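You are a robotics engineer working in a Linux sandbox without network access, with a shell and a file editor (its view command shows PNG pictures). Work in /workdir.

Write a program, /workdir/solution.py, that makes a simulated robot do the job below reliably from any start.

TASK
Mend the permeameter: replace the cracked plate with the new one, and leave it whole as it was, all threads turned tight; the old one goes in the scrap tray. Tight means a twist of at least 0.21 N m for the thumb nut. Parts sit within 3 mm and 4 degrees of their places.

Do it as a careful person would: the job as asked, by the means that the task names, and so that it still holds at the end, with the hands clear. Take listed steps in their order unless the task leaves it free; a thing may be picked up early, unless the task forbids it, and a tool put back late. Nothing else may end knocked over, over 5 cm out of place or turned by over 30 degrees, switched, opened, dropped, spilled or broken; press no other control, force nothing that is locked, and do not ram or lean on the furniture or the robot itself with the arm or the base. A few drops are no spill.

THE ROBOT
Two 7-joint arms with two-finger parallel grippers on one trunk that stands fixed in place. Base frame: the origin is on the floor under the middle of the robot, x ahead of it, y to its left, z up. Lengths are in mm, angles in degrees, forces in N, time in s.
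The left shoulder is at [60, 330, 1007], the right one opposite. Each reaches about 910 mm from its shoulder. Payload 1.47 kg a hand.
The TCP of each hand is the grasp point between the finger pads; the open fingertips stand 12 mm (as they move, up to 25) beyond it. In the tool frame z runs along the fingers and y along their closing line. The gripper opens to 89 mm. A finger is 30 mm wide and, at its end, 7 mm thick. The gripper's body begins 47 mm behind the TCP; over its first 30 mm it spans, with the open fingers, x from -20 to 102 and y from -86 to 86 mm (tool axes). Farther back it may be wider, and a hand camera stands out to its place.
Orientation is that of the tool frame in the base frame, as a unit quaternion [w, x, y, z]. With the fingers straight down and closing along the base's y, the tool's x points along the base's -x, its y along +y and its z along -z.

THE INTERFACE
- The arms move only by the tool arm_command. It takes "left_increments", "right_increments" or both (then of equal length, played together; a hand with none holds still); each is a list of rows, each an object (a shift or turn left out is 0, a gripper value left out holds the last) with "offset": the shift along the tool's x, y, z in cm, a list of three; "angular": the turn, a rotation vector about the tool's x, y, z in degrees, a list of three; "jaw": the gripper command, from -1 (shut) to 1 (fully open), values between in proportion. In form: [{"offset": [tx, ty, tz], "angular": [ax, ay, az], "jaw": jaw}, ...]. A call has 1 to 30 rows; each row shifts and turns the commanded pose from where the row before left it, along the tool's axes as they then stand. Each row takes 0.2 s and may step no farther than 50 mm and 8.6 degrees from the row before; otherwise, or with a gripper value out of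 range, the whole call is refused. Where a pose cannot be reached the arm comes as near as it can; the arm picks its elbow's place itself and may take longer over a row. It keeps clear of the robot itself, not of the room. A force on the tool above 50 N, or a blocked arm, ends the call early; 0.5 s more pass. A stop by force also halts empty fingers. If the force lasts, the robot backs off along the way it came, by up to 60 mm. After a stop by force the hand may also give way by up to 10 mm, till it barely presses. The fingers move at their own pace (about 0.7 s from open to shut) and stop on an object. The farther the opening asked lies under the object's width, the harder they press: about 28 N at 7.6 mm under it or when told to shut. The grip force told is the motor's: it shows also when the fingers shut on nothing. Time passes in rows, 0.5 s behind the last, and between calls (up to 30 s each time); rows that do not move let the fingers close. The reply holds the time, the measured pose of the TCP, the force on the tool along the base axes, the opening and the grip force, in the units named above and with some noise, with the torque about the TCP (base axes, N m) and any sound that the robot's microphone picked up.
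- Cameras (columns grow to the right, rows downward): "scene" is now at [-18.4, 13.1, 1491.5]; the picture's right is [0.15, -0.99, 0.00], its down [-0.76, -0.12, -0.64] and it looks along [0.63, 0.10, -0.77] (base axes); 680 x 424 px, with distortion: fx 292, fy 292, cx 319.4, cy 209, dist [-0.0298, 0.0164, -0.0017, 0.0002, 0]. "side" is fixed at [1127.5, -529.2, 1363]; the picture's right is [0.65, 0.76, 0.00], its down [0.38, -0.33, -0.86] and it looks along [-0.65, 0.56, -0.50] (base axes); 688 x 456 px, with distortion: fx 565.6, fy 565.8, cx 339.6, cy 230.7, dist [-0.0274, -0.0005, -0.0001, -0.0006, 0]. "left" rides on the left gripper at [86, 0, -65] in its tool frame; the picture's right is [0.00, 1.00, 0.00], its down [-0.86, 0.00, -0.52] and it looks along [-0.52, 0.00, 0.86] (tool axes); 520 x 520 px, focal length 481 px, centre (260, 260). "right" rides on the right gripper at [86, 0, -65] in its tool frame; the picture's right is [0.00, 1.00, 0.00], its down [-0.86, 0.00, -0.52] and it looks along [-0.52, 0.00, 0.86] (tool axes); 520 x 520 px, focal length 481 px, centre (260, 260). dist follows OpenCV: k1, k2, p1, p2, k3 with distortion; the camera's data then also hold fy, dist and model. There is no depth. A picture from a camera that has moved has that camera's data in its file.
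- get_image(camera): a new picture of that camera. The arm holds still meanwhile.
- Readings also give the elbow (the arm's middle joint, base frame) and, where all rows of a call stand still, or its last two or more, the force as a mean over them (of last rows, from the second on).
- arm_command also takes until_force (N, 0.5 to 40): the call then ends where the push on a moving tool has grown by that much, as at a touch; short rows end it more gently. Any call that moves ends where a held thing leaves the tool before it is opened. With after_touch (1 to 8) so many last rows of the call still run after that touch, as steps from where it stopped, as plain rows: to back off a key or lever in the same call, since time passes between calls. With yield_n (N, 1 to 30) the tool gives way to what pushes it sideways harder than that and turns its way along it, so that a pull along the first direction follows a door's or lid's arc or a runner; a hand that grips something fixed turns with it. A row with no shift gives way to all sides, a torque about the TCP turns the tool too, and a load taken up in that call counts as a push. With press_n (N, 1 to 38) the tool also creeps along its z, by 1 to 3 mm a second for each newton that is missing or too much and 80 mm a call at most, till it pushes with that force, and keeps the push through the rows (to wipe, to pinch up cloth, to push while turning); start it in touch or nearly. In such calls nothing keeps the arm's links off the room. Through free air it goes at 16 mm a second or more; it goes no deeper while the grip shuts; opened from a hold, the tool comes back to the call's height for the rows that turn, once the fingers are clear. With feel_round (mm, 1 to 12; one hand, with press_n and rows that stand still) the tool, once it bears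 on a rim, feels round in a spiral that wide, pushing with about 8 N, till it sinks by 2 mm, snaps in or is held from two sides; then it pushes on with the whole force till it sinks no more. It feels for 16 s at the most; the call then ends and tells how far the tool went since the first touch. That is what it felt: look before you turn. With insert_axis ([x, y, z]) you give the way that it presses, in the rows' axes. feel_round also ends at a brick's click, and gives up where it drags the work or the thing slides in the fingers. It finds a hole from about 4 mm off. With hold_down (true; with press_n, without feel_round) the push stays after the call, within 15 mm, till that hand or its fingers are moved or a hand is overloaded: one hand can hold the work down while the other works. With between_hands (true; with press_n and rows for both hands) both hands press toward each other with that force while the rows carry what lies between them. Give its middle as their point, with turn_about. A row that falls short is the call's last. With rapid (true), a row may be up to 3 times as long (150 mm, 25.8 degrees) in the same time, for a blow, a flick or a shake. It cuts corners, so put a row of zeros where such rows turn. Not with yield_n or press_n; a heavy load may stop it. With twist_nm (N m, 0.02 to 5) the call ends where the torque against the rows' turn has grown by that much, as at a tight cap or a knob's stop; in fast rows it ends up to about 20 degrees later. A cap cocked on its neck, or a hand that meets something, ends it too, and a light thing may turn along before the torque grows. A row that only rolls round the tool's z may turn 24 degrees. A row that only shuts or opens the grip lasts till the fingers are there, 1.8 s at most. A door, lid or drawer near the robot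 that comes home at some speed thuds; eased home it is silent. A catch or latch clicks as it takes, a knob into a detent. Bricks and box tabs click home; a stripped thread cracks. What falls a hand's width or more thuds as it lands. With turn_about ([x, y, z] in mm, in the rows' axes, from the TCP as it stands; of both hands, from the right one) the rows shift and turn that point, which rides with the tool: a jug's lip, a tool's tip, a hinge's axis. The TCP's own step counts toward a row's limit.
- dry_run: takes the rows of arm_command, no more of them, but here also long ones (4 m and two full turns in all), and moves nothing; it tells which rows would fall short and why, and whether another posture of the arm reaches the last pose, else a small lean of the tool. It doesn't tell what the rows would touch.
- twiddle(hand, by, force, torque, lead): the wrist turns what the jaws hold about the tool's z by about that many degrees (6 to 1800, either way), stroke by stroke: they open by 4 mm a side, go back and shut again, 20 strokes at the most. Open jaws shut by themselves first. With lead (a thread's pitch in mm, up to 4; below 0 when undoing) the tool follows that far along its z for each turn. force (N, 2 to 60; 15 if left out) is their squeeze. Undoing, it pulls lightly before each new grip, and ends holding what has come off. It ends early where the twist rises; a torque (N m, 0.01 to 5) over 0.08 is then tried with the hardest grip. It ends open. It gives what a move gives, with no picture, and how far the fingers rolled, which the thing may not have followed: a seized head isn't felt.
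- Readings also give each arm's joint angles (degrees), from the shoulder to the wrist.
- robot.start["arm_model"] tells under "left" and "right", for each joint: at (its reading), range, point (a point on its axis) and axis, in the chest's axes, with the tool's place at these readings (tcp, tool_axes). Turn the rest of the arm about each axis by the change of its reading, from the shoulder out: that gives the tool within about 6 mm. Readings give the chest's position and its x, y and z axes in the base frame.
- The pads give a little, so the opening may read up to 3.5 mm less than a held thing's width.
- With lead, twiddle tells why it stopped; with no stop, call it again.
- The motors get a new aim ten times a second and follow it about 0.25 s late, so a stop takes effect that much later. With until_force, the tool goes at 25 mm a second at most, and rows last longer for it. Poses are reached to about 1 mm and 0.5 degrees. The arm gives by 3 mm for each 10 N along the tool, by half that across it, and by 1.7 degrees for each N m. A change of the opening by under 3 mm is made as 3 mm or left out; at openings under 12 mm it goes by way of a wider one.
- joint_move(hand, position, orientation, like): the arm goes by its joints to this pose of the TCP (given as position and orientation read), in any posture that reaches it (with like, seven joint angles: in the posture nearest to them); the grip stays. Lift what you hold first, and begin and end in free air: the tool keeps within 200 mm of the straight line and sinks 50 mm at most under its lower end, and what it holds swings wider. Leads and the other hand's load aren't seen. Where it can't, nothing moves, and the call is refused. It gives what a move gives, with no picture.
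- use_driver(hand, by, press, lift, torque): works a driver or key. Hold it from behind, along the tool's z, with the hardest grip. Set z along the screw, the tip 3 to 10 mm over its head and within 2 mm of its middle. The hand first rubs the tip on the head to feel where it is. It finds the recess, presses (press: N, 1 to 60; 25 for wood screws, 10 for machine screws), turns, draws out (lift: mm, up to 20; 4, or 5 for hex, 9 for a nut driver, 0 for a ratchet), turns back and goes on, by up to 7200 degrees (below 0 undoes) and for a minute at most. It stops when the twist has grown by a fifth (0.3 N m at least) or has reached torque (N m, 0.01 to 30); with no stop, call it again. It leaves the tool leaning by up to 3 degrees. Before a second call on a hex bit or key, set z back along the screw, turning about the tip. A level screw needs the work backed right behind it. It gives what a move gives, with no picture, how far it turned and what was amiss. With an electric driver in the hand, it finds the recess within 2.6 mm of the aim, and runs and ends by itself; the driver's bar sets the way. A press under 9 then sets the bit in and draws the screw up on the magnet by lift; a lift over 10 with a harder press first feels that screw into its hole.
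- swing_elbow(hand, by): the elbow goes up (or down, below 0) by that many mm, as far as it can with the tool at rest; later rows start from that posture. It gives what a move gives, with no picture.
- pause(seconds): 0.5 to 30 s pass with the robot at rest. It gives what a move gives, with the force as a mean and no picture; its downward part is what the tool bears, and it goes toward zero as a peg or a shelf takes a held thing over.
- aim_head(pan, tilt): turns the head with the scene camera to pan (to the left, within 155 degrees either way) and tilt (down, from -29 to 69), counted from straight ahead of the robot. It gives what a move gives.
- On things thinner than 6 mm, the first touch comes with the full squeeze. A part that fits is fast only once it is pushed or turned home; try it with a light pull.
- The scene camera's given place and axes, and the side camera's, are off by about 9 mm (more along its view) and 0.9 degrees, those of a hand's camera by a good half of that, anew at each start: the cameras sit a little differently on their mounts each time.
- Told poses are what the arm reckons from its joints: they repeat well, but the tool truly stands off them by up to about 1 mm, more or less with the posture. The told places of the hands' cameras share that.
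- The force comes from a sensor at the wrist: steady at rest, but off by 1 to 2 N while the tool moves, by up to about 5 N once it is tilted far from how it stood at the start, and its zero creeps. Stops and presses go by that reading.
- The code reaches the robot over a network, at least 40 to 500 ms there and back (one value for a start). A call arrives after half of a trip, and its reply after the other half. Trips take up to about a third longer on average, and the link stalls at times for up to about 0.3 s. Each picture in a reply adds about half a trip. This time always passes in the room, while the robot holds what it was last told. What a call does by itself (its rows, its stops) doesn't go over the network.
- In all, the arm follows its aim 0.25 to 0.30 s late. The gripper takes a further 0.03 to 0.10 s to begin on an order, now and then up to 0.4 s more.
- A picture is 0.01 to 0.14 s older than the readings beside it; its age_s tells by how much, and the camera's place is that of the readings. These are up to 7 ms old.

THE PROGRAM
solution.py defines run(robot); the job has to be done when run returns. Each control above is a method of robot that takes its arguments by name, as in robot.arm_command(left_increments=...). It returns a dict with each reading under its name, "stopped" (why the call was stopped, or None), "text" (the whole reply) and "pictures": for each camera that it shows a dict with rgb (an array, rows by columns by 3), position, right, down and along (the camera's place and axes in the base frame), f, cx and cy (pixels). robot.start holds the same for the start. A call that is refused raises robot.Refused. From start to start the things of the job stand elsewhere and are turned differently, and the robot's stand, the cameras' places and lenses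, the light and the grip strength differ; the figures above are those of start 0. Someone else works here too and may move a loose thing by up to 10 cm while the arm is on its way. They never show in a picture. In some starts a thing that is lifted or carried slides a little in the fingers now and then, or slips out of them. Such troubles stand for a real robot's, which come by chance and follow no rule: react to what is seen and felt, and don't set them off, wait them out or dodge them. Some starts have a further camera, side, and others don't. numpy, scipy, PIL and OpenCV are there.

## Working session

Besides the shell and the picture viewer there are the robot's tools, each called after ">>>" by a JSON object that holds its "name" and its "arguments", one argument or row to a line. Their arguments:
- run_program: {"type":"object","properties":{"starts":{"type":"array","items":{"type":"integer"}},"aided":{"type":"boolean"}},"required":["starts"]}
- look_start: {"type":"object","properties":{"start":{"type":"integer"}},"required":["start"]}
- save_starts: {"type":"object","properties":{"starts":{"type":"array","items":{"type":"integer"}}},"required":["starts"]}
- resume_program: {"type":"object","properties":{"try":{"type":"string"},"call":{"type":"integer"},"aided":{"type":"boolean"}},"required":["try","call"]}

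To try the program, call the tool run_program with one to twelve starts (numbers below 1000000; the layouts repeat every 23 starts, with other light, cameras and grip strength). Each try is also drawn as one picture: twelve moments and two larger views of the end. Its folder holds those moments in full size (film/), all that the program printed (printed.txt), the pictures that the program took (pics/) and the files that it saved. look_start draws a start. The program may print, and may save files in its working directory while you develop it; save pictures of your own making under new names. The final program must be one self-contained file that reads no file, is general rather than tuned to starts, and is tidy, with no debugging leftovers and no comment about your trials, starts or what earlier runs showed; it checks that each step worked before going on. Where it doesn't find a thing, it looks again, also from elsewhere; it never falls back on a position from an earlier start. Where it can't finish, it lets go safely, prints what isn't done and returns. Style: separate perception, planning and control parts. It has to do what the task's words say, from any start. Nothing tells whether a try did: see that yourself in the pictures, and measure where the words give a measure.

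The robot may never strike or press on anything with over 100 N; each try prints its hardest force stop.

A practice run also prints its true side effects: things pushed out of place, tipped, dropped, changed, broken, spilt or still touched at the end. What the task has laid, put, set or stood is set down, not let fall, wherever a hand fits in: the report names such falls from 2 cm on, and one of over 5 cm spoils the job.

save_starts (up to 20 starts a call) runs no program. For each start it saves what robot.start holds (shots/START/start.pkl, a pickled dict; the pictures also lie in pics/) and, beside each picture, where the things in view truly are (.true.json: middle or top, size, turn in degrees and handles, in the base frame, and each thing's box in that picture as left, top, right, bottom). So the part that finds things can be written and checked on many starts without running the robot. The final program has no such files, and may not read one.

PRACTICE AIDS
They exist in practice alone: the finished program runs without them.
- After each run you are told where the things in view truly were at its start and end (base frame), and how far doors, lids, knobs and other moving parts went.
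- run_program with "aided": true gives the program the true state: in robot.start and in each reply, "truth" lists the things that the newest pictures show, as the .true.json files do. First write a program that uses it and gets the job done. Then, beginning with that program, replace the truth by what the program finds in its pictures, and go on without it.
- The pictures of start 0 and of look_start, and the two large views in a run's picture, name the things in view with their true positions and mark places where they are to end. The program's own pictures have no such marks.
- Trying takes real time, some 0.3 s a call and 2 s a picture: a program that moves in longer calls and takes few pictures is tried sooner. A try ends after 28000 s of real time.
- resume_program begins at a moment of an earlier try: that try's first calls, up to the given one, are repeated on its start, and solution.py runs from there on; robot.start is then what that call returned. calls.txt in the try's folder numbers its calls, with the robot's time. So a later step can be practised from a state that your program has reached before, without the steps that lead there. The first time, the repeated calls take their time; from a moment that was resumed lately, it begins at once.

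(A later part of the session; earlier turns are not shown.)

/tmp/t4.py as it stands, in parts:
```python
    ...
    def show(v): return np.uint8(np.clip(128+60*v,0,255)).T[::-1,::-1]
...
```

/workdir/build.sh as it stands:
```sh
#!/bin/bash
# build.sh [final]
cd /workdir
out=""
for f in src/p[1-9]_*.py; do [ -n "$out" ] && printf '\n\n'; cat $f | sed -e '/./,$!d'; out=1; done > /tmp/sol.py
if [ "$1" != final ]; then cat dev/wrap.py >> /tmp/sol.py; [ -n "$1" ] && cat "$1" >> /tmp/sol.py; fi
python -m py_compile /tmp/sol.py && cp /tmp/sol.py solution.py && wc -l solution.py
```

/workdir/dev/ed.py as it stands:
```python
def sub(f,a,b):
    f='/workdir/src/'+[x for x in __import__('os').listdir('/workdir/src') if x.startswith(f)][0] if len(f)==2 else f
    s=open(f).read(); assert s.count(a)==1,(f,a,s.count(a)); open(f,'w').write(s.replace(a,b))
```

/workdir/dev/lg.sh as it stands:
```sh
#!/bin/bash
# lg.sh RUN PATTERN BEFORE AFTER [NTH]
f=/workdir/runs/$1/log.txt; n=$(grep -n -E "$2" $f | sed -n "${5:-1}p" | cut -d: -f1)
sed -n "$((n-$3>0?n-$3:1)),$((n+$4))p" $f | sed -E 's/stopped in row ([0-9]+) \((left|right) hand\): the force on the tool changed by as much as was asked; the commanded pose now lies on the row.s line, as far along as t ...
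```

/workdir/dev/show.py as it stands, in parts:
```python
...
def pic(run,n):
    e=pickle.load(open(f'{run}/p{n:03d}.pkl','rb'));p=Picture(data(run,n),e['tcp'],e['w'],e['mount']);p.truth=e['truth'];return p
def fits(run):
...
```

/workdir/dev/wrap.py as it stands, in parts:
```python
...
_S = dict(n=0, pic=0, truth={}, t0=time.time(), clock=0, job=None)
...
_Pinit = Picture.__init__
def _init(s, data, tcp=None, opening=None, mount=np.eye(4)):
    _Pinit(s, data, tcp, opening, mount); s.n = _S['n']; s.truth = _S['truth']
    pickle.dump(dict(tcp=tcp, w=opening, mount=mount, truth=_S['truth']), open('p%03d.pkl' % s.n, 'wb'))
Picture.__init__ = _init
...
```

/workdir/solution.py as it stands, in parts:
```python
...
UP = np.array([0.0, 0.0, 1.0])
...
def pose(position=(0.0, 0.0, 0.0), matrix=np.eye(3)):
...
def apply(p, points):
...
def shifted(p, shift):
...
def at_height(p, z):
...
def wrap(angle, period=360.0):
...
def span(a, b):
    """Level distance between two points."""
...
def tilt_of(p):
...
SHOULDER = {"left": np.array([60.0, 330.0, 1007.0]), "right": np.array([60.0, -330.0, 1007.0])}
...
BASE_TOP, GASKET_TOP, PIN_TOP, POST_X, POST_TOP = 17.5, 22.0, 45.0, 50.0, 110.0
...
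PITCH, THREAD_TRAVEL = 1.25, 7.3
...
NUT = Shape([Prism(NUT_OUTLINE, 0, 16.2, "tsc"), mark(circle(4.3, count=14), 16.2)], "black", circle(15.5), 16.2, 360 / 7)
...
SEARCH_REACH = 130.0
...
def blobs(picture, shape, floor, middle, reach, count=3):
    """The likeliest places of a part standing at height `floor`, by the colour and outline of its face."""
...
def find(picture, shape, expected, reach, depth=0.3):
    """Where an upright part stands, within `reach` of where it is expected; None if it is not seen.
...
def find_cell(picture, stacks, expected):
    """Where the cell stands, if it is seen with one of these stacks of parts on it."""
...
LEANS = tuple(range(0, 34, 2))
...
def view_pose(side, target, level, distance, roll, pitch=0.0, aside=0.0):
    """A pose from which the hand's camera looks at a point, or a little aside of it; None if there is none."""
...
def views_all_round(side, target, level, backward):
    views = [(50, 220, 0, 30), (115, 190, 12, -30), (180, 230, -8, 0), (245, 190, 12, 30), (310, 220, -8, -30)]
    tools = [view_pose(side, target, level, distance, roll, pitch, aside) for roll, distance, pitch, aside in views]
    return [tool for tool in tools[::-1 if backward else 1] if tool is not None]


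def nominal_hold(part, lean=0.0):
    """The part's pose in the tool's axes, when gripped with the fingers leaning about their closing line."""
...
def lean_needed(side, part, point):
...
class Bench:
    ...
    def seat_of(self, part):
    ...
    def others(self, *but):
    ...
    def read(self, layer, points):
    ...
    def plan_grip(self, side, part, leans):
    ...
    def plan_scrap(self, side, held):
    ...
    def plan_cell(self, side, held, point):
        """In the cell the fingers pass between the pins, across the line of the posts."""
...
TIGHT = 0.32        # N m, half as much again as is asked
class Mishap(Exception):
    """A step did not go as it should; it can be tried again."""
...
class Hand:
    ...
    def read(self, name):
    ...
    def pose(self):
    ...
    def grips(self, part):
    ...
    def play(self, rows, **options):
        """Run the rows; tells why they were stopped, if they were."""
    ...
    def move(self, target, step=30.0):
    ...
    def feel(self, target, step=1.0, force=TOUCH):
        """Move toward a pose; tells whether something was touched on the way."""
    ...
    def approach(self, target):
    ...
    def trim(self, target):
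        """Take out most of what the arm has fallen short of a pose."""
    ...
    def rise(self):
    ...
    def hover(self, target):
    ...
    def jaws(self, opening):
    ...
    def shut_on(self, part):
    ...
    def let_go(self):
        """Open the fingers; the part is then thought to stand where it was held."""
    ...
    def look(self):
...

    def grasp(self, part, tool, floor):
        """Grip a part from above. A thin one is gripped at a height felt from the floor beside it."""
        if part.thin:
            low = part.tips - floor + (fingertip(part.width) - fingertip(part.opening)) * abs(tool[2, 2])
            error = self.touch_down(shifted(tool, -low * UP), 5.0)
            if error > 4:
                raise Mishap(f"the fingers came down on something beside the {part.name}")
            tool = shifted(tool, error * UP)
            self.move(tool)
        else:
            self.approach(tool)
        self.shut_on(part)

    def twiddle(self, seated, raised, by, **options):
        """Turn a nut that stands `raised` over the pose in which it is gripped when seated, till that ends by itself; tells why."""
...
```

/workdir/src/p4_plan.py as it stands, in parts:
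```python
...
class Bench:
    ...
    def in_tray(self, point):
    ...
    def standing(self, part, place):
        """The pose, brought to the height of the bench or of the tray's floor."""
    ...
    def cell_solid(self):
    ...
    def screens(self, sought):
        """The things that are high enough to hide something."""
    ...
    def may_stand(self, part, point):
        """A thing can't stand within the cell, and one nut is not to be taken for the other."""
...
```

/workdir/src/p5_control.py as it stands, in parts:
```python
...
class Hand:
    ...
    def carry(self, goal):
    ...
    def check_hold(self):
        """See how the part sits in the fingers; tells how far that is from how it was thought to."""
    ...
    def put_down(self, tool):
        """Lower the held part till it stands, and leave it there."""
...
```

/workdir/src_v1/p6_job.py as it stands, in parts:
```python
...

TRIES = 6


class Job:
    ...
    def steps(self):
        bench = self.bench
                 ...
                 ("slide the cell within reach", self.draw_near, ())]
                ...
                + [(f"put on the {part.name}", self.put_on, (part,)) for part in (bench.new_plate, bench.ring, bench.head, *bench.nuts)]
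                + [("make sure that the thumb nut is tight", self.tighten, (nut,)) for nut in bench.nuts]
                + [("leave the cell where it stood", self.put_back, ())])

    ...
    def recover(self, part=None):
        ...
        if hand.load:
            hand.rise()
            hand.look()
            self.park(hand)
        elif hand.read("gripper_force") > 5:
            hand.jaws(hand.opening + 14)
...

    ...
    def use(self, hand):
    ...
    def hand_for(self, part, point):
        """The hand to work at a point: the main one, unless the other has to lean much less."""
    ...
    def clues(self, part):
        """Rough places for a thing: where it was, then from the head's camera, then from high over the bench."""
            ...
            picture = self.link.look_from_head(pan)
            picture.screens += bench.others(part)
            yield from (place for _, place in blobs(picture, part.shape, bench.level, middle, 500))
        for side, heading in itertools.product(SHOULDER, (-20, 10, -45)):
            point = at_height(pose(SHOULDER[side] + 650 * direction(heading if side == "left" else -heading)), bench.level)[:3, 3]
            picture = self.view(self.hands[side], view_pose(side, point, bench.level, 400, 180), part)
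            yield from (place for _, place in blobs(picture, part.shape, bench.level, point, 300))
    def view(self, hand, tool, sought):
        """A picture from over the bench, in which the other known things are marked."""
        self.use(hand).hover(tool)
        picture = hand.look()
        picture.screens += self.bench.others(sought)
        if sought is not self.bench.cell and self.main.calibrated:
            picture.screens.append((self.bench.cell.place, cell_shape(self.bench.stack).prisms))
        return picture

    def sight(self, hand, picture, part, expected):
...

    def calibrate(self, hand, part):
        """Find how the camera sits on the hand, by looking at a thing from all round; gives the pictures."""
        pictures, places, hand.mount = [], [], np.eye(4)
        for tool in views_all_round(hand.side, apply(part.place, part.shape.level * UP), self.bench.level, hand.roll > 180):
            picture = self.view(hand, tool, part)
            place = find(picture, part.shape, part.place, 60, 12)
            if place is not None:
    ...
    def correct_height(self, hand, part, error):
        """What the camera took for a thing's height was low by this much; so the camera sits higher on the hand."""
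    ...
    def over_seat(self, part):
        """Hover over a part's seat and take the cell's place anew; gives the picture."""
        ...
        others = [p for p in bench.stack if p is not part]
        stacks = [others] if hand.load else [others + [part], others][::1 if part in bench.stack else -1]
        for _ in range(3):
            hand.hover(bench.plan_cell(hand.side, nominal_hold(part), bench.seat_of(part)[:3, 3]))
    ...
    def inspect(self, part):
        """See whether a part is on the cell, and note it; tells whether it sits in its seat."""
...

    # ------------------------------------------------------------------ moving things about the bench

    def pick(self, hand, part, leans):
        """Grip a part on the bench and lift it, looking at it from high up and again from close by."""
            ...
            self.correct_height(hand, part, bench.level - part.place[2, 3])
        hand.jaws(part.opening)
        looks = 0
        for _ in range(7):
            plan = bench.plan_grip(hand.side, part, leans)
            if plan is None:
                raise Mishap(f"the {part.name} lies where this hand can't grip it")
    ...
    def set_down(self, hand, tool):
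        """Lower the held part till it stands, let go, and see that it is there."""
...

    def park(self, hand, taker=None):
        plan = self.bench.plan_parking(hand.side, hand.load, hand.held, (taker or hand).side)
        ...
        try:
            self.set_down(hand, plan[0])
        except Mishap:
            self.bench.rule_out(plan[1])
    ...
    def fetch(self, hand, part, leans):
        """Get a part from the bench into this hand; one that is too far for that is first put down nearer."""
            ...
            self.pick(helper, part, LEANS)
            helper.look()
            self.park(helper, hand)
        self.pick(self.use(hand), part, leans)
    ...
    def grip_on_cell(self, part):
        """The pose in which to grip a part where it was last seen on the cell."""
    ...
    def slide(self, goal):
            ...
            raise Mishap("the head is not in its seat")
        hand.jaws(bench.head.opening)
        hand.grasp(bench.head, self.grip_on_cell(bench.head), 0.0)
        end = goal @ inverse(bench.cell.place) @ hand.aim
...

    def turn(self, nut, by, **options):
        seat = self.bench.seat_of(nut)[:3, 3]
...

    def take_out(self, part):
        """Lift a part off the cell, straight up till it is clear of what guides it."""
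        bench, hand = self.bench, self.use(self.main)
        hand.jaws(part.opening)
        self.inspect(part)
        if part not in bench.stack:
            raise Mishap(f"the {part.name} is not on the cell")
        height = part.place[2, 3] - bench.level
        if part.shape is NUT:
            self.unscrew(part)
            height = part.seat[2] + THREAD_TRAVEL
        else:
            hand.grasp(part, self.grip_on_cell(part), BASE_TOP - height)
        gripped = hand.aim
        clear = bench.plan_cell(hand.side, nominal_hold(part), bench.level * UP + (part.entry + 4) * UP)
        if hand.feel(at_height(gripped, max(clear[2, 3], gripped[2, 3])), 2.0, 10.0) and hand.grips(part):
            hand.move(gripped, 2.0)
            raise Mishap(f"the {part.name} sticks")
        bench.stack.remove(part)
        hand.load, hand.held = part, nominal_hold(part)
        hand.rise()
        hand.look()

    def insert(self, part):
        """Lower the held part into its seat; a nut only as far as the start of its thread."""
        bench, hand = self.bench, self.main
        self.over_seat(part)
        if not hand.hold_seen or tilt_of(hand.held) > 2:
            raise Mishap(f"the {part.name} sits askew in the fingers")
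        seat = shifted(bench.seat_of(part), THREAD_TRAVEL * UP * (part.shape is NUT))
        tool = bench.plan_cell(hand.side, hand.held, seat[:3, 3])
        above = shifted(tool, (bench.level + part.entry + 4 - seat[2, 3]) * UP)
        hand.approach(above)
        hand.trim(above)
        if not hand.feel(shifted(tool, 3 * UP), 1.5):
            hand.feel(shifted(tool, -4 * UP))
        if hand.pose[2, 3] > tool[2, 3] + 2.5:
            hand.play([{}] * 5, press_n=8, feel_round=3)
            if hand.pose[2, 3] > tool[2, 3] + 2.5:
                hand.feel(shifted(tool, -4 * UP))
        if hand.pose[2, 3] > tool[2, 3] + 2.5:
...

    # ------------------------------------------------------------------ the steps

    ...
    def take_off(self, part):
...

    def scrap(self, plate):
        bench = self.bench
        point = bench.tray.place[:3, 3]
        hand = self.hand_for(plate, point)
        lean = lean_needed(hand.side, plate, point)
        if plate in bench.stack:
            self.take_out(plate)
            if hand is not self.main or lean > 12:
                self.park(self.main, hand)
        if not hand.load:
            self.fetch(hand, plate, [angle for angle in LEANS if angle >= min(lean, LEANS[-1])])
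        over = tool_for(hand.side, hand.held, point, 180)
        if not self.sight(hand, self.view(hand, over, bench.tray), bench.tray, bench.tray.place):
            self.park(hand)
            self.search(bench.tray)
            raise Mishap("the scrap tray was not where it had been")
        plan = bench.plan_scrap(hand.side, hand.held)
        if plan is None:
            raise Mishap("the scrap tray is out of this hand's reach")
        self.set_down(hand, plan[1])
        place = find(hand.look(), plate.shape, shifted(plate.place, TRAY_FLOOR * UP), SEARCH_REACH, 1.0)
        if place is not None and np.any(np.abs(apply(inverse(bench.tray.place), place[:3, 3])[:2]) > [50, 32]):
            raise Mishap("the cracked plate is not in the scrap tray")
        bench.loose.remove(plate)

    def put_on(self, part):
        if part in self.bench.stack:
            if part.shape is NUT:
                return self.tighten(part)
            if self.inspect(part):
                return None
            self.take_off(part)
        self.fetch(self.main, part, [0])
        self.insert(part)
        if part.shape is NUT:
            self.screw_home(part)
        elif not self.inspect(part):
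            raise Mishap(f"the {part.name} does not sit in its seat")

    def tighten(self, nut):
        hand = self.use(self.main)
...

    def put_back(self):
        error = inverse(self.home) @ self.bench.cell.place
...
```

```bash
cd /workdir; cat > /tmp/edit2.py <<'EOF'
exec(open('/workdir/dev/ed.py').read())
def cut(a,b,new):
    f='/workdir/src/p6_job.py';s=open(f).read();i=s.index(a);j=s.index(b,i);open(f,'w').write(s[:i]+new+s[j:])
sub('p6','TRIES = 6\n','TRIES = 6\nLOOSE = 1.3     # how far over the head the nuts stand before they are tightened\n')
sub('p6','''                + [("make sure that the thumb nut is tight", self.tighten, (nut,)) for nut in bench.nuts]
                + [("leave the cell where it stood", self.put_back, ())])''','''                + [("tighten the thumb nuts", self.clamp, ()), ("leave the cell where it stood", self.put_back, ())])''')
sub('p6','''            hand.rise()
            hand.look()
            self.park(hand)
        elif''','''            hand.check_hold()
            self.park(hand)
        elif''')
sub('p6','            picture.screens += bench.others(part)\n            yield from (place for _, place in blobs(picture, part.shape, bench.level, middle, 500))',
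 '            picture.screens += bench.screens(part)\n            yield from (place for _, place in blobs(picture, part.shape, bench.level, middle, 500))')
cut('            picture = self.view(self.hands[side], view_pose','    def calibrate(','''            for picture in self.views(self.hands[side], [view_pose(side, point, bench.level, 400, 180)], part):
                yield from (place for _, place in blobs(picture, part.shape, bench.level, point, 300))

    def look_for(self, hand, sought):
        """A picture in which the other known things are marked."""
        picture = hand.look()
        picture.screens += self.bench.screens(sought)
        if sought is not self.bench.cell:
            picture.screens.append(self.bench.cell_solid())
        return picture

    def views(self, hand, tools, sought):
        """Pictures from those of the poses that the arm reaches."""
        for tool in (tool for tool in tools if tool is not None):
            try:
                self.use(hand).hover(tool)
            except OutOfReach:
                continue
            yield self.look_for(hand, sought)

    def sight(self, hand, picture, part, expected):
        """Note where the picture shows a thing on the bench; tells whether it does."""
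        bench, depth = self.bench, 0.3 if hand.calibrated else 12
        place = find(picture, part.shape, bench.standing(part, expected), SEARCH_REACH, depth, lambda point: bench.may_stand(part, point))
        if place is not None:
            part.place = bench.standing(part, place)
        return place is not None

    def search(self, part):
        for clue in self.clues(part):
            point = apply(at_height(clue, self.bench.level), part.shape.level * UP)
            outlooks = ((320, 180), (380, 120), (380, 240)) if clue is part.place else ((300, 180),)
            tools = {hand: [view_pose(side, point, self.bench.level, *outlook) for outlook in outlooks] for side, hand in self.hands.items()}
            hand = min(tools, key=lambda h: (tools[h][0] is None, span(point, SHOULDER[h.side]) - 200 * h.calibrated))
            if any(self.sight(hand, picture, part, clue) for picture in self.views(hand, tools[hand], part)):
                return
        raise Mishap(f"the {part.name} is nowhere to be seen")

''')
sub('p6','''        for tool in views_all_round(hand.side, apply(part.place, part.shape.level * UP), self.bench.level, hand.roll > 180):
            picture = self.view(hand, tool, part)
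''','''        tools = views_all_round(hand.side, apply(part.place, part.shape.level * UP), self.bench.level, hand.roll > 180)
        for picture in self.views(hand, tools, part):
''')
sub('p4','''    tools = [view_pose(side, target, level, distance, roll, pitch, aside) for roll, distance, pitch, aside in views]
    return [tool for tool in tools[::-1 if backward else 1] if tool is not None]
''','''    return [view_pose(side, target, level, *view) for view in views[::-1 if backward else 1]]
''')
sub('p4','[(50, 220, 0, 30), (115, 190, 12, -30), (180, 230, -8, 0), (245, 190, 12, 30), (310, 220, -8, -30)]','[(220, 50, 0, 30), (190, 115, 12, -30), (230, 180, -8, 0), (190, 245, 12, 30), (220, 310, -8, -30)]')
sub('p6','''        stacks = [others] if hand.load else [others + [part], others][::1 if part in bench.stack else -1]
''','''        stacks = [others + [part], others][::1 if part in bench.stack else -1]
''')
sub('p6','''            picture = hand.look()
            picture.screens += bench.others(part)
            before, place = bench.cell.place, find_cell(picture, stacks, bench.cell.place)
            if place is None and hand.load:
                raise Mishap("the cell could not be made out")
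''','''            hand.jaws(part.opening)
            picture = hand.look()
            picture.screens += bench.screens(part)
            before, place = bench.cell.place, find_cell(picture, stacks, bench.cell.place)
''')
sub('p6','''    # ------------------------------------------------------------------ moving things about the bench
''','''    def height_of(self, nut):
        """How far a nut is seen to stand over its seat."""
        self.inspect(nut)
        if nut not in self.bench.stack:
            raise Mishap("the thumb nut is not on its post")
        return nut.place[2, 3] - self.bench.seat_of(nut)[2, 3]

    # ------------------------------------------------------------------ moving things about the bench
''')
cut('    def pick(self','    def park(','''    def line_up(self, hand, part, leans):
        """Bring the hand close over a part on the bench, looking at it from high up and again from there; gives hold and pose."""
        looks = 0
        for _ in range(7):
            plan = self.bench.plan_grip(hand.side, part, leans)
            if plan is None:
                raise Mishap(f"the {part.name} lies where this hand can't grip it")
            if looks == 2:
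                return plan
            self.use(hand).hover(plan[1])
            if looks:
                hand.move(shifted(plan[1], 55 * UP), 20.0)
            before = part.place
            if self.sight(hand, self.look_for(hand, part), part, before):
                looks = looks + 1 if span(before[:3, 3], part.place[:3, 3]) < (30, 6)[looks] else 0
            else:
                self.search(part)
                looks = int(looks == 0 and span(before[:3, 3], part.place[:3, 3]) < 30)
        raise Mishap(f"the {part.name} does not stay where it is seen")

    def pick(self, hand, part, leans):
        """Grip a part on the bench, lift it a little and see that it is held well."""
        if not hand.calibrated:
            self.calibrate(hand, part)
            self.correct_height(hand, part, self.bench.standing(part, part.place)[2, 3] - part.place[2, 3])
        hand.jaws(part.opening)
        held, tool = self.line_up(hand, part, leans)
        hand.grasp(part, tool, 0.0)
        self.bench.loose.remove(part)
        hand.load, hand.held, gripped = part, held, hand.aim
        hand.move(shifted(gripped, 12 * UP), 4.0)
        if hand.check_hold() > 3:
            hand.put_down(gripped)
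            raise Mishap(f"the {part.name} was not held well")

''')
sub('p6','''            self.set_down(hand, plan[0])
''','''            hand.carry(plan[0])
            hand.put_down(plan[0])
''')
sub('p6','''            helper.look()
''','')
cut('    def turn(self','    def take_out(','''    def turn(self, nut, by, torque):
        """Turn a nut that has just been looked at; tells why that ended early, if it did."""
        hand, seat = self.main, self.bench.seat_of(nut)[:3, 3]
        hand.approach(self.grip_on_cell(nut))
        return hand.twiddle(self.bench.plan_cell(hand.side, nominal_hold(nut), seat), nut.place[2, 3] - seat[2], by, torque)

''')
cut('    def take_out(','    # ------------------------------------------------------------------ the steps','''    def take_out(self, part):
        """Lift a part off the cell, straight up till it is clear of what guides it."""
        bench, hand = self.bench, self.main
        self.inspect(part)
        if part not in bench.stack:
            raise Mishap(f"the {part.name} is not on the cell")
        if part.shape is not NUT:
            hand.grasp(part, self.grip_on_cell(part), bench.level + BASE_TOP - part.place[2, 3])
        elif "come off" in self.turn(part, -4500, UNDO):
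            hand.shut_on(part)
        else:
            raise Mishap("the thumb nut has not come off its thread")
        gripped = hand.aim
        clear = bench.plan_cell(hand.side, nominal_hold(part), (bench.level + part.entry + 9) * UP)
        if hand.feel(at_height(gripped, max(clear[2, 3], gripped[2, 3])), 2.0, 10.0) and hand.grips(part):
            hand.move(gripped, 2.0)
            raise Mishap(f"the {part.name} sticks")
        bench.stack.remove(part)
        hand.load, hand.held = part, nominal_hold(part)
        hand.check_hold()

    def insert(self, part):
        """Lower the held part into its seat; a nut only as far as the start of its thread."""
        bench, hand = self.bench, self.main
        seat = shifted(bench.seat_of(part), THREAD_TRAVEL * UP * (part.shape is NUT))
        hand.carry(bench.plan_cell(hand.side, hand.held, seat[:3, 3]))
        hand.check_hold()
        if tilt_of(hand.held) > 2:
            raise Mishap(f"the {part.name} sits askew in the fingers")
        tool = bench.plan_cell(hand.side, hand.held, seat[:3, 3])
        above = shifted(tool, (bench.level + part.entry + 4 - seat[2, 3]) * UP)
        hand.approach(above)
        hand.trim(above)
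        if not hand.ease_in(tool):
            hand.feel(above, 2.0, 10.0)
            raise Mishap(f"the {part.name} does not go down into its seat")
        bench.loose.remove(hand.let_go())
        bench.stack.append(part)
        part.place = seat

    def settle(self, part):
        """Tells whether a part sits in its seat; a nut is first turned till it stands just clear of the head."""
        if part.shape is not NUT:
            return self.inspect(part)
        for _ in range(4):
            excess = self.height_of(part) - LOOSE
            if abs(excess) < 0.8:
                return True
            self.turn(part, 360 * excess / PITCH, SNUG if excess > 0 else UNDO)
        return False

''')
sub('p5','''    def grasp(self, part, tool, floor):''','''    def ease_in(self, tool):
        """Lower the held part along its guides, feeling round if it catches; tells whether it has come down to this pose."""
        for feel_round in (False, False, True):
            if feel_round:
                self.play([{}] * 5, press_n=8, feel_round=3)
            elif not self.feel(shifted(tool, -4 * UP), 1.3):
                return False
            if self.pose[2, 3] < tool[2, 3] + (6.0 if feel_round else 3.0):
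                return True
        return False

    def grasp(self, part, tool, floor):''')
sub('p6','''        hand.jaws(bench.head.opening)
        hand.grasp(bench.head, self.grip_on_cell(bench.head), 0.0)''','''        hand.grasp(bench.head, self.grip_on_cell(bench.head), 0.0)''')
cut('    def scrap(self','    def put_back(','''    def scrap(self, plate):
        bench = self.bench
        self.search(bench.tray)
        if plate in bench.stack or not bench.in_tray(plate.place[:3, 3]):
            point = bench.tray.place[:3, 3]
            hand = self.hand_for(plate, point)
            lean = lean_needed(hand.side, plate, point)
            if plate in bench.stack:
                self.take_out(plate)
                if hand is not self.main or lean > 12:
                    self.park(self.main, hand)
            if not hand.load:
                self.fetch(hand, plate, [angle for angle in LEANS if angle >= min(lean, LEANS[-1])])
            plan = bench.plan_scrap(hand.side, hand.held)
            if plan is None:
                raise Mishap("the scrap tray is out of this hand's reach")
            hand.carry(plan[1])
            hand.put_down(plan[1])
            self.search(bench.tray)
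            self.search(plate)
        if not bench.in_tray(plate.place[:3, 3]):
            raise Mishap("the cracked plate is not in the scrap tray")
        bench.loose.remove(plate)

    def put_on(self, part):
        if part in self.bench.stack:
            if self.settle(part):
                return
            self.take_off(part)
        self.over_seat(part)
        self.fetch(self.main, part, [0])
        self.insert(part)
        if not self.settle(part):
            raise Mishap(f"the {part.name} does not sit in its seat")

    def clamp(self):
        """Tighten the nuts by turns, since one tightened alone tips the head and jams the other."""
        first, second = sorted(self.bench.nuts, key=lambda nut: nut.place[2, 3])
        self.put_on(first)
        self.put_on(second)
        turns = [(second, 900, SNUG), (second, -120, UNDO), (first, 900, SNUG)] + [(second, 900, TIGHT), (first, 900, TIGHT)] * 2
        for nut, by, torque in turns:
            self.height_of(nut)
            if "torque asked" not in self.turn(nut, by, torque) and torque == TIGHT:
                raise Mishap("a thumb nut has not become tight")
        if max(abs(self.height_of(nut)) for nut in (first, second)) > 1.8:
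            raise Mishap("the head is not clamped level")

''')
w='/workdir/dev/wrap.py'
sub(w,'def _init(s, data, tcp=None, opening=None, mount=np.eye(4)):\n    _Pinit(s, data, tcp, opening, mount)','def _init(s, data, tcp=None, opening=None, mount=np.eye(4), cast=None):\n    _Pinit(s, data, tcp, opening, mount, cast)')
sub(w,"dict(tcp=tcp, w=opening, mount=mount, truth=_S['truth'])","dict(tcp=tcp, w=opening, mount=mount, cast=cast, truth=_S['truth'])")
sub('/workdir/dev/show.py',"e['w'],e['mount'])","e['w'],e['mount'],e.get('cast'))")
EOF
python /tmp/edit2.py && ./build.sh && python -m pyflakes solution.py 2>/dev/null | head; grep -n "hold_seen\|set_down\|rows_to\|self.view(\|CELL_BULK" src/p*.py
```

```text
1624 solution.py
src/p2_model.py:112:CELL_BULK = [Prism(rectangle(176, 88), 0, BASE_TOP), Prism(rectangle(134, 58), 0, POST_TOP + 3)]
src/p4_plan.py:156:        return [(self.cell.place, CELL_BULK)] + self.others(*but)
```

>>> {"name": "run_program", "arguments": {
  "starts": [12,13,18],
  "aided": true
}}

```text
start 12: the program ran to its end; ended at 1701 s after 561 calls; force stops 0; side effects: none; picture: runs/018_start12/film.png
truly, at the start (base frame, mm): cell base middle [645.0, 203.0, 795.0], turned -125.0 degrees; new plate middle [759.0, 1.0, 744.0], turned 113.0 degrees; brass soil ring middle [650.0, 212.0, 791.0], turned -125.0 degrees; cell head middle [650.0, 212.0, 832.0], turned -125.0 degrees; thumb nut middle [679.0, 253.0, 841.0], turned -125.0 degrees; thumb nut middle [622.0, 170.0, 841.0], turned -125.0 degrees; cracked plate middle [650.0, 211.0, 766.0], turned -125.0 degrees; scrap top [760.0, -170.0, 744.0], turned -90.0 degrees
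truly, at the end (base frame, mm): cell base middle [645.0, 200.0, 795.0], turned -125.0 degrees; new plate middle [651.0, 209.0, 766.0], turned -167.0 degrees; brass soil ring middle [650.0, 209.0, 791.0], turned -86.0 degrees; cell head middle [651.0, 209.0, 832.0], turned -125.0 degrees; thumb nut middle [679.0, 250.0, 841.0], turned -163.0 degrees; thumb nut middle [622.0, 168.0, 841.0], turned -150.0 degrees; cracked plate middle [760.0, -172.0, 748.0], turned -175.0 degrees; scrap top [760.0, -170.0, 744.0], turned -90.0 degrees
1700s The permeameter is mended.
calls 561 sim 1700.4 real 1718

start 13: the program ran to its end; ended at 1482 s after 518 calls; force stops 0; side effects: none; picture: runs/018_start13/film.png
truly, at the start (base frame, mm): cell base middle [662.0, 151.0, 795.0], turned -101.0 degrees; new plate middle [605.0, -35.0, 744.0], turned -70.0 degrees; brass soil ring middle [664.0, 161.0, 791.0], turned -101.0 degrees; cell head middle [664.0, 161.0, 832.0], turned -101.0 degrees; thumb nut middle [674.0, 210.0, 841.0], turned -101.0 degrees; thumb nut middle [654.0, 112.0, 841.0], turned -101.0 degrees; cracked plate middle [664.0, 161.0, 766.0], turned -101.0 degrees; scrap top [760.0, -170.0, 744.0], turned -90.0 degrees
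truly, at the end (base frame, mm): cell base middle [662.0, 151.0, 795.0], turned -102.0 degrees; new plate middle [664.0, 161.0, 766.0], turned -130.0 degrees; brass soil ring middle [664.0, 161.0, 791.0], turned -102.0 degrees; cell head middle [664.0, 161.0, 832.0], turned -102.0 degrees; thumb nut middle [674.0, 210.0, 841.0], turned 54.0 degrees; thumb nut middle [654.0, 112.0, 841.0], turned 1.0 degrees; cracked plate middle [763.0, -169.0, 748.0], turned 6.0 degrees; scrap top [760.0, -170.0, 744.0], turned -90.0 degrees
1482s The permeameter is mended.
calls 518 sim 1481.5 real 1573

start 18: the program ran to its end; ended at 1607 s after 555 calls; force stops 0; side effects: none; picture: runs/018_start18/film.png
truly, at the start (base frame, mm): cell base middle [736.0, 130.0, 795.0], turned -103.0 degrees; new plate middle [534.0, -154.0, 744.0], turned -50.0 degrees; brass soil ring middle [739.0, 140.0, 791.0], turned -103.0 degrees; cell head middle [738.0, 140.0, 832.0], turned -103.0 degrees; thumb nut middle [750.0, 188.0, 841.0], turned -103.0 degrees; thumb nut middle [727.0, 91.0, 841.0], turned -103.0 degrees; cracked plate middle [739.0, 140.0, 766.0], turned -103.0 degrees; scrap top [698.0, -149.0, 744.0], turned 29.0 degrees
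truly, at the end (base frame, mm): cell base middle [730.0, 126.0, 795.0], turned -104.0 degrees; new plate middle [732.0, 137.0, 766.0], turned -108.0 degrees; brass soil ring middle [732.0, 137.0, 791.0], turned -104.0 degrees; cell head middle [733.0, 136.0, 832.0], turned -104.0 degrees; thumb nut middle [744.0, 185.0, 841.0], turned 70.0 degrees; thumb nut middle [720.0, 87.0, 841.0], turned 41.0 degrees; cracked plate middle [698.0, -149.0, 748.0], turned -127.0 degrees; scrap top [698.0, -149.0, 744.0], turned 29.0 degrees
1607s The permeameter is mended.
calls 555 sim 1607.3 real 1666
```

```bash
cd /workdir; cp -r src src_v2; python dev/nuts.py 018_start12 018_start13 018_start18 | cut -c1-220; for r in 12 13 18; do grep -E "#####.*s   |feel_round" runs/018_start$r/log.txt | cut -c1-260; done; W=170 dev/lg.sh 018_start18 "leave the cell" 0 40
```

```text
== 018_start12
  -840/6 -710/5 -720/5 [T0.8 it has come ] | sum -2270 -> [('head', 832.0, -124.0, 0), (' nut', 866.0, -15.0, 0), (' nut', 841.0, -124.0, 0)]
  -830/6 -720/5 -720/5 [T0.8 it has come ] | sum -2270 -> [('head', 832.0, -124.0, 0), (' nut', 865.0, -17.0, 0)]
  611/5 611/5 611/5 | sum 1833 -> [('head', 832.0, -124.0, 0), (' nut', 842.0, 179.0, 0)]
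  882/6 882/7 | sum 1764 -> [('head', 832.0, -130.0, 0), (' nut', 842.0, 173.0, 0), (' nut', 842.0, -95.0, 0)]
  376/4 [T0.08 twist] | sum 376 -> [('head', 832.0, -129.0, 1), (' nut', 841.0, 125.0, 0), (' nut', 842.0, -95.0, 0)]
  -120/3 | sum -120 -> [('head', 832.0, -130.0, 0), (' nut', 841.0, -121.0, 0), (' nut', 842.0, -95.0, 0)]
  379/4 [T0.08 twist] | sum 379 -> [('head', 832.0, -130.0, 0), (' nut', 841.0, -121.0, 0), (' nut', 841.0, -148.0, 0)]
  55/2 [T0.32 twist] | sum 55 -> [('head', 832.0, -130.0, 0), (' nut', 841.0, -162.0, 0), (' nut', 841.0, -148.0, 0)]
  1/2 [T0.32 twist] | sum 1 -> [('head', 832.0, -130.0, 0), (' nut', 841.0, -162.0, 0), (' nut', 841.0, -155.0, 0)]
  9/2 [T0.32 twist] | sum 9 -> [('head', 832.0, -130.0, 0), (' nut', 841.0, -168.0, 0), (' nut', 841.0, -154.0, 0)]
  1/2 [T0.32 twist] | sum 1 -> [('head', 832.0, -130.0, 0), (' nut', 841.0, -168.0, 0), (' nut', 841.0, -154.0, 0)]
== 018_start13
  -900/6 -810/6 -530/4 [T0.8 it has come ] | sum -2240 -> [('head', 832.0, -101.0, 0), (' nut', 865.0, -22.0, 0), (' nut', 841.0, -101.0, 0)]
  -900/6 -790/5 -540/4 [T0.8 it has come ] | sum -2230 -> [('head', 832.0, -101.0, 0), (' nut', 865.0, -38.0, 0)]
  635/5 635/5 635/5 | sum 1905 -> [('head', 832.0, -101.0, 0), (' nut', 842.0, -3.0, 0)]
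  869/7 869/7 | sum 1738 -> [('head', 832.0, -101.0, 0), (' nut', 842.0, -3.0, 0), (' nut', 842.0, 73.0, 0)]
  453/6 [T0.08 twist] | sum 453 -> [('head', 832.0, -101.0, 1), (' nut', 842.0, -3.0, 0), (' nut', 841.0, -43.0, 0)]
  -120/2 | sum -120 -> [('head', 832.0, -101.0, 0), (' nut', 842.0, -3.0, 0), (' nut', 841.0, 77.0, 0)]
  263/4 [T0.08 twist] | sum 263 -> [('head', 832.0, -101.0, 0), (' nut', 841.0, 52.0, 0), (' nut', 841.0, 47.0, 0)]
  44/2 [T0.32 twist] | sum 44 -> [('head', 832.0, -102.0, 0), (' nut', 841.0, 53.0, 0), (' nut', 841.0, 24.0, 0)]
  1/2 [T0.32 twist] | sum 1 -> [('head', 832.0, -102.0, 0), (' nut', 841.0, 54.0, 0), (' nut', 841.0, 24.0, 0)]
  11/2 [T0.32 twist] | sum 11 -> [('head', 832.0, -102.0, 0), (' nut', 841.0, 54.0, 0), (' nut', 841.0, 2.0, 0)]
  1/2 [T0.32 twist] | sum 1 -> [('head', 832.0, -102.0, 0), (' nut', 841.0, 54.0, 0), (' nut', 841.0, 1.0, 0)]
== 018_start18
  -900/6 -800/5 -540/4 [T0.8 it has come ] | sum -2240 -> [('head', 832.0, -103.0, 0), (' nut', 866.0, -23.0, 0), (' nut', 841.0, -103.0, 0)]
  -900/6 -790/5 -540/4 [T0.8 it has come ] | sum -2230 -> [('head', 832.0, -103.0, 0), (' nut', 865.0, -32.0, 0)]
  614/4 614/5 614/5 | sum 1842 -> [('head', 832.0, -103.0, 0), (' nut', 842.0, 56.0, 0)]
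  627/5 627/5 627/5 | sum 1881 -> [('head', 832.0, -108.0, 0), (' nut', 842.0, 51.0, 0), (' nut', 842.0, -14.0, 0)]
  354/4 [T0.08 twist] | sum 354 -> [('head', 832.0, -108.0, 1), (' nut', 841.0, 32.0, 0), (' nut', 842.0, -14.0, 0)]
  -120/2 | sum -120 -> [('head', 832.0, -108.0, 0), (' nut', 841.0, 153.0, 0), (' nut', 842.0, -14.0, 0)]
  286/4 [T0.08 twist] | sum 286 -> [('head', 832.0, -108.0, 0), (' nut', 841.0, 153.0, 0), (' nut', 841.0, 37.0, 0)]
  84/3 [T0.32 twist] | sum 84 -> [('head', 832.0, -108.0, 0), (' nut', 841.0, 66.0, 0), (' nut', 841.0, 37.0, 0)]
  1/2 [T0.32 twist] | sum 1 -> [('head', 832.0, -108.0, 0), (' nut', 841.0, 66.0, 0), (' nut', 841.0, 37.0, 0)]
  1/2 [T0.32 twist] | sum 1 -> [('head', 832.0, -108.0, 0), (' nut', 841.0, 66.0, 0), (' nut', 841.0, 37.0, 0)]
  1/2 [T0.32 twist] | sum 1 -> [('head', 832.0, -108.0, 0), (' nut', 841.0, 66.0, 0), (' nut', 841.0, 36.0, 0)]
362 1022s l idle {'press_n': 8, 'feel_round': 3} p[677.8 252.5 868.4] F[ 0.  -1.2  0.6] Mz 0.00 w 29.6 g 28 J7 58 the left tool went since the first touch: [-1.3, -0.4, -8.1] | stopped in row 5 (left hand): it sank and bears again, or is held from two sides; t
429 1258s l idle {'press_n': 8, 'feel_round': 3} p[616.1 166.  868.3] F[-7.7 -0.2  8.1] Mz 0.03 w 32.0 g 28 J7 67 the left tool went since the first touch: [-4.1, -2.4, -1.1] [ease_in<insert<put_on]
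403 1151s l idle {'press_n': 8, 'feel_round': 3} p[712.9  91.1 868.2] F[ 5.4 -6.   1.1] Mz 0.02 w 31.6 g 28 J7 -78 the left tool went since the first touch: [-3.7, -2.7, -0.8] [ease_in<insert<put_on]
##### 1576s leave the cell where it stood
540 1578s l 2rows p[728.5 140.4 911.8] F[ 0.3 -0.9 0.2] Mz 0.03 w 44.0 g 0 J7 86 [follow<move<hover<over_seat]
541 1579s l jaw p[728.6 139.9 911.3] F[ 0.2 -0.9 0.2] Mz 0.04 w 44.0 g 0 J7 86 [jaws<over_seat<inspect<slide]
 find_cell #543: cell at [728.6 139.3 739.4] yaw 72.2 tilt 0.0 sup 0.96/188 pur 0.96 ERR [ 0.3 -0.8] z -0.6 yaw 0.2 
 find_on_cell #543: cell head at [728.8 139.4 810.4] yaw 71.7 tilt 0.0 sup 0.97/197 pur 0.97 ERR [-0.2 -0.6] z -0.6 yaw -0.3 
544 1585s l 16rows u5.0 p[728.4 139.9 847.2] F[ 0.1 -1.1 0.2] Mz 0.04 w 44.0 g 0 J7 85 [feel<approach<grasp<slide]
545 1586s l jaw p[728.9 139.8 847.5] F[ 3.5 -1.8 0.1] Mz 0.06 w 32.0 g 28 J7 85 [jaws<shut_on<grasp<slide]
546 1588s l 3rows p[728.9 139.9 847.5] F[ 3.1 -1.8 -5. ] Mz 0.12 w 32.0 g 28 J7 85 [follow<move<slide<put_back]
547 1590s l 6rows p[733.9 135.8 847.7] F[-10.9 -4.2 -0.3] Mz 0.05 w 32.0 g 28 J7 89 [follow<move<slide<put_back]
548 1591s l 3rows p[734. 135.8 847.7] F[-11.8 -3.3 1.9] Mz 0.06 w 32.0 g 28 J7 90 [follow<move<slide<put_back]
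549 1593s l jaw p[733.5 136.1 847.9] F[-0.1 -1.2 0.1] Mz 0.04 w 44.4 g 0 J7 89 [jaws<slide<put_back]
550 1594s l 4rows p[738.5 140.5 909.9] F[ 0. -1.4 -0.4] Mz 0.04 w 44.4 g 0 J7 90 [follow<move<rise<hover]
551 1600s l 23rows p[738.4 139.5 910.2] F[ 0.4 -0.6 -0.1] Mz 0.04 w 44.4 g 0 J7 -84 [follow<move<hover<over_seat]
552 1601s l jaw p[738.5 139.7 910.4] F[ 0.3 -1.1 0. ] Mz 0.05 w 44.4 g 0 J7 -84 [jaws<over_seat<inspect<slide]
 find_cell #554: cell at [733.4 140.9 739.4] yaw 76.5 tilt 0.0 sup 0.79/189 pur 0.93 ERR [0.9 4.6] z -0.6 yaw 0.5 
 find_on_cell #554: cell head at [732.4 135.5 810.4] yaw 76.2 tilt 0.0 sup 0.96/185 pur 0.96 ERR [-0.6 -0.5] z -0.6 yaw 0.2 
555 1607s l 19rows p[ 329.1 430.4 1119.4] F[ 0.4 -1.4 -0.2] Mz 0.04 w 44.4 g 0 J7 -84 [follow<move<hover<rest]
##### 1607s The permeameter is mended.
```

View /workdir/runs/018_start18/film.png

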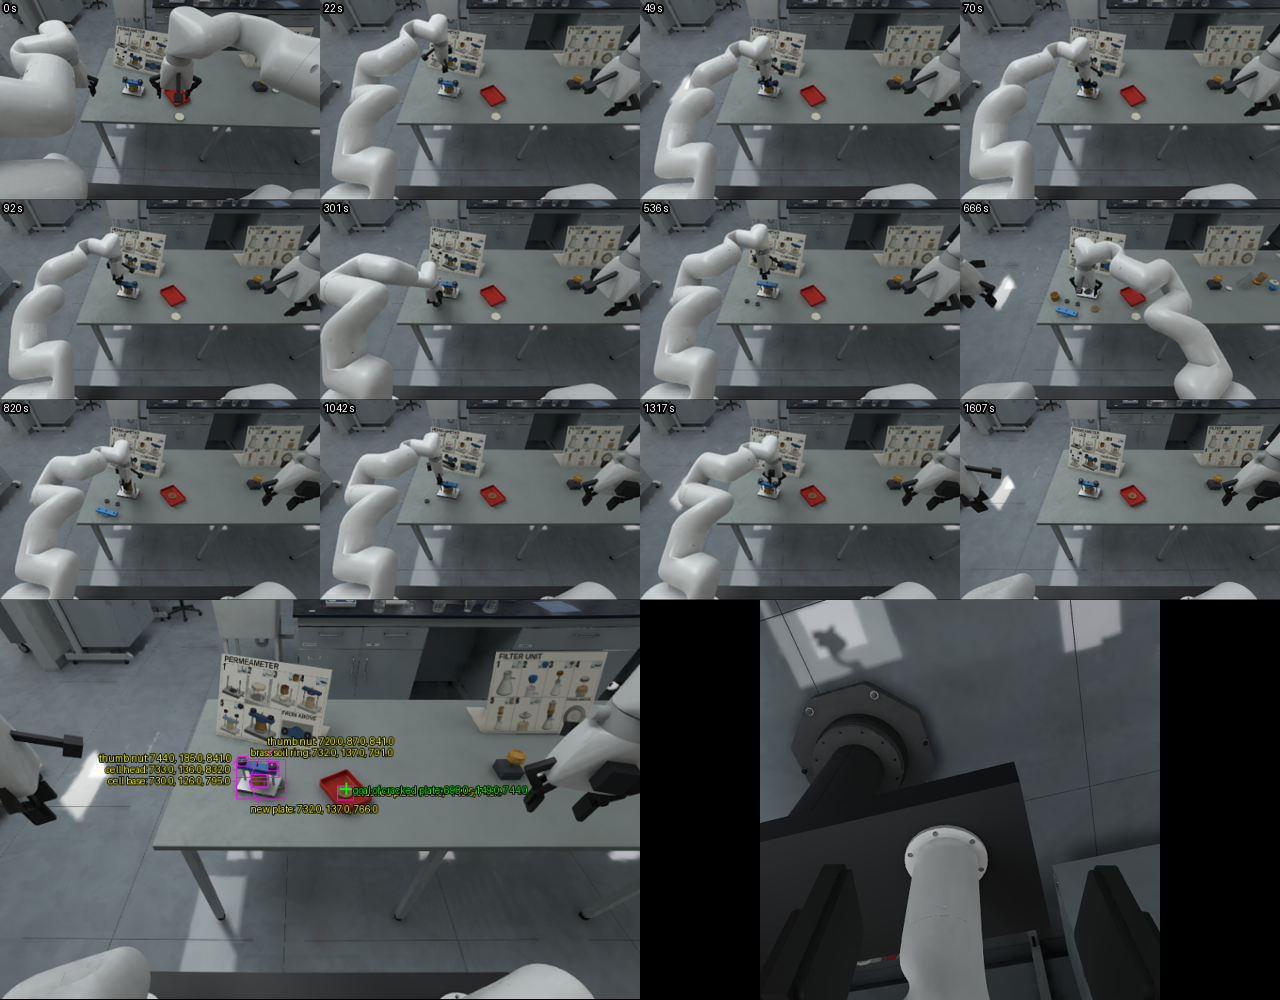

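```bash
cd /workdir; W=190 dev/lg.sh 018_start18 "feel_round" 14 8;  W=190 dev/lg.sh 018_start12 "feel_round" 12 2 2; W=150 dev/lg.sh 018_start18 "slide the cell" 0 18
```

```text
 find_in_hand #391: thumb nut at [717.6 95.6 858.9] yaw 77.2 tilt 0.0 sup 0.71/78 pur 1.00 ERR [-0.4 -0.4] z -0.1 held [-0.6 -0. 28.6] change [-0.1 -0. 0. ]
392 1121s l 2rows u5.0 p[717.6 94.9 882.1] F[ 0. -1.4 -0.2] Mz 0.04 w 31.6 g 28 J7 -78 [feel<approach<insert<put_on]
393 1122s l idle p[717.6 94.8 882.3] F[ 0.1 -1.3 -0.1] Mz 0.03 w 31.6 g 28 J7 -78 [trim<insert<put_on]
394 1123s l 1rows p[717.5 94.8 882.3] F[-0.1 -1.3 -0.1] Mz 0.04 w 31.6 g 28 J7 -78 [follow<move<trim<insert]
395 1124s l idle p[717.5 94.8 882.3] F[ 0. -1.4 -0.1] Mz 0.03 w 31.6 g 28 J7 -78 [trim<insert<put_on]
396 1125s l 1rows p[716.3 93.4 881.8] F[ 0.2 -1.2 -0.3] Mz 0.03 w 31.6 g 28 J7 -77 [follow<move<trim<insert]
397 1126s l idle p[716.5 93.4 882.1] F[ 0.2 -1.3 -0.3] Mz 0.04 w 31.6 g 28 J7 -78 [trim<insert<put_on]
398 1127s l 1rows p[716.4 93.4 882.1] F[ 0.1 -1.3 -0.4] Mz 0.03 w 31.6 g 28 J7 -78 [follow<move<trim<insert]
399 1128s l idle p[716.4 93.4 882.1] F[ 0.1 -1.4 -0.5] Mz 0.04 w 31.6 g 28 J7 -77 [trim<insert<put_on]
400 1129s l 1rows p[717.6 94.7 882.2] F[ 0. -1. 0.] Mz 0.03 w 31.6 g 28 J7 -78 [follow<move<trim<insert]
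401 1131s l 14rows u3.5 p[717.2 93.9 876.7] F[-0.3 -1.5 0. ] Mz 0.04 w 31.6 g 28 J7 -78 TOUCH 8 [feel<ease_in<insert<put_on]
402 1133s l 10rows u3.5 p[717. 94.3 876.7] F[-0.2 -1.7 0.4] Mz 0.03 w 31.6 g 28 J7 -78 TOUCH 4 [feel<ease_in<insert<put_on]
403 1151s l idle {'press_n': 8, 'feel_round': 3} p[712.9 91.1 868.2] F[ 5.4 -6. 1.1] Mz 0.02 w 31.6 g 28 J7 -78 the left tool went since the first touch: [-3.7, -2.7, -0.8] [ease_in<insert<p
404 1153s l jaw p[713.1 91. 868. ] F[-0.1 -1.5 -0.3] Mz 0.04 w 43.6 g 0 J7 -78 [jaws<let_go<insert<put_on]
405 1155s l 3rows p[711.9 93.4 909.4] F[ 0.1 -1.6 -0.5] Mz 0.03 w 43.6 g 0 J7 -78 [follow<move<rise<hover]
406 1156s l 1rows p[715.8 97. 909.6] F[-0.1 -1.5 -0.1] Mz 0.03 w 43.6 g 0 J7 -78 [follow<move<hover<over_seat]
407 1157s l jaw p[715.8 97. 909.8] F[-0.1 -1.3 -0.2] Mz 0.03 w 43.6 g 0 J7 -78 [jaws<over_seat<inspect<height_of]
 find_cell #409: cell at [728.8 139.5 739.4] yaw 72.3 tilt 0.0 sup 0.95/175 pur 0.85 ERR [-0.4 -0.6] z -0.6 yaw 0.3 
 find_on_cell #409: thumb nut at [713.3 91.5 840.2] yaw 131.7 tilt 0.0 sup 0.95/80 pur 1.00 ERR [ 0.3 -0.5] z 0.2 
 find_in_hand #418: thumb nut at [619.4 168.3 859.3] yaw -124.4 tilt 0.0 sup 0.61/84 pur 1.00 ERR [-0.6 -0.7] z 0.3 held [ 1.7 -0. 29.4] change [-0.3 -0. 0.2]
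419 1228s l 2rows u5.0 p[618.9 167. 884.3] F[-0.7 -0.2 -0.7] Mz 0.01 w 32.0 g 28 J7 69 [feel<approach<insert<put_on]
420 1229s l idle p[618.9 167. 884.4] F[-0.6 -0.2 -0.8] Mz 0.00 w 32.0 g 28 J7 69 [trim<insert<put_on]
421 1230s l 1rows p[620.1 167.8 883.3] F[-0.5 -0.5 -0.9] Mz 0.01 w 32.0 g 28 J7 70 [follow<move<trim<insert]
422 1231s l idle p[620.1 167.8 883.2] F[-0.6 -0.4 -0.6] Mz 0.01 w 32.0 g 27 J7 70 [trim<insert<put_on]
423 1232s l 1rows p[620.1 167.9 883.2] F[-0.6 -0.3 -0.7] Mz 0.01 w 32.0 g 28 J7 70 [follow<move<trim<insert]
424 1233s l idle p[620.1 167.8 883.2] F[-0.5 -0.5 -0.8] Mz 0.01 w 32.0 g 28 J7 70 [trim<insert<put_on]
425 1234s l 1rows p[620.4 168.7 883.2] F[-0.7 -0.3 -0.7] Mz 0.01 w 32.0 g 28 J7 70 [follow<move<trim<insert]
426 1236s l idle p[620.6 168.8 882.9] F[-0.6 -0.5 -0.9] Mz 0.01 w 32.0 g 28 J7 70 [trim<insert<put_on]
427 1238s l 14rows u3.5 p[620.8 168.4 877. ] F[-0.5 -0.5 -0.5] Mz 0.00 w 32.0 g 28 J7 70 TOUCH 8 [feel<ease_in<insert<put_on]
428 1240s l 10rows u3.5 p[620.7 168.4 876.7] F[-0.5 -0.5 -0.8] Mz 0.00 w 32.0 g 28 J7 70 TOUCH 3 [feel<ease_in<insert<put_on]
429 1258s l idle {'press_n': 8, 'feel_round': 3} p[616.1 166. 868.3] F[-7.7 -0.2 8.1] Mz 0.03 w 32.0 g 28 J7 67 the left tool went since the first touch: [-4.1, -2.4, -1.1] [ease_in<insert<p
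430 1259s l jaw p[616. 166.1 868.3] F[-0.5 -0.2 -0.8] Mz -0.01 w 44.0 g 0 J7 67 [jaws<let_go<insert<put_on]
431 1261s l 3rows p[617.5 166.7 906.5] F[-0.7 -0.2 -0.8] Mz -0.02 w 44.0 g 0 J7 67 [follow<move<rise<hover]
##### 54s slide the cell within reach
32 58s l 1rows p[738.5 138.6 911.5] F[0.3 0.2 0.1] Mz 0.00 w 44.8 g 0 J7 -76 [follow<move<hover<over_seat]
33 59s l jaw p[738.3 138.8 910.7] F[ 0.1 0.1 -0.3] Mz 0.00 w 44.8 g 0 J7 -76 [jaws<over_seat<inspect<slide]
 find_cell #35: cell at [738.4 139.4 739.4] yaw 76.7 tilt 0.0 sup 0.99/188 pur 0.97 ERR [ 0.1 -0.9] z -0.6 yaw -0.3 
 find_on_cell #35: cell head at [738.2 139.3 810.4] yaw 76.7 tilt 0.0 sup 0.99/191 pur 0.97 ERR [ 0.2 -0.7] z -0.6 yaw -0.3 
36 65s l 16rows u5.0 p[738.4 138.9 847.4] F[-0.5 -0.8 0.3] Mz 0.01 w 44.8 g 0 J7 -74 [feel<approach<grasp<slide]
37 66s l jaw p[738.4 139.2 847. ] F[0.1 0.3 0.1] Mz 0.00 w 32.0 g 28 J7 -74 [jaws<shut_on<grasp<slide]
38 67s l 3rows p[738.4 139.2 847. ] F[ 0.9 0.2 -4.1] Mz 0.01 w 32.0 g 28 J7 -74 [follow<move<slide<draw_near]
39 70s l 9rows p[725.1 143.6 847.9] F[ 7.1 -2.4 -6. ] Mz 0.00 w 32.0 g 28 J7 -70 [follow<move<slide<draw_near]
40 71s l 3rows p[725.4 143.5 847.8] F[ 6.9 -2. 0.3] Mz -0.01 w 32.0 g 28 J7 -70 [follow<move<slide<draw_near]
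41 74s l jaw p[726.1 143.5 847.6] F[-0.1 0.5 0.2] Mz 0.00 w 44.4 g 0 J7 -71 [jaws<slide<draw_near]
42 75s l 4rows p[722. 144.1 910.1] F[0.1 0.6 0.3] Mz 0.00 w 44.4 g 0 J7 -73 [follow<move<rise<hover]
43 76s l 1rows p[722.1 144.1 910.2] F[0. 0.3 0. ] Mz 0.00 w 44.4 g 0 J7 -73 [follow<move<hover<over_seat]
44 77s l jaw p[722.1 144.1 910.2] F[0. 0.2 0.2] Mz 0.00 w 44.4 g 0 J7 -73 [jaws<over_seat<inspect<slide]
 find_cell #46: cell at [728. 143. 739.3] yaw 76.8 tilt 0.0 sup 1.00/189 pur 0.96 ERR [-0.4 -0.3] z -0.7 yaw -0.2 
```

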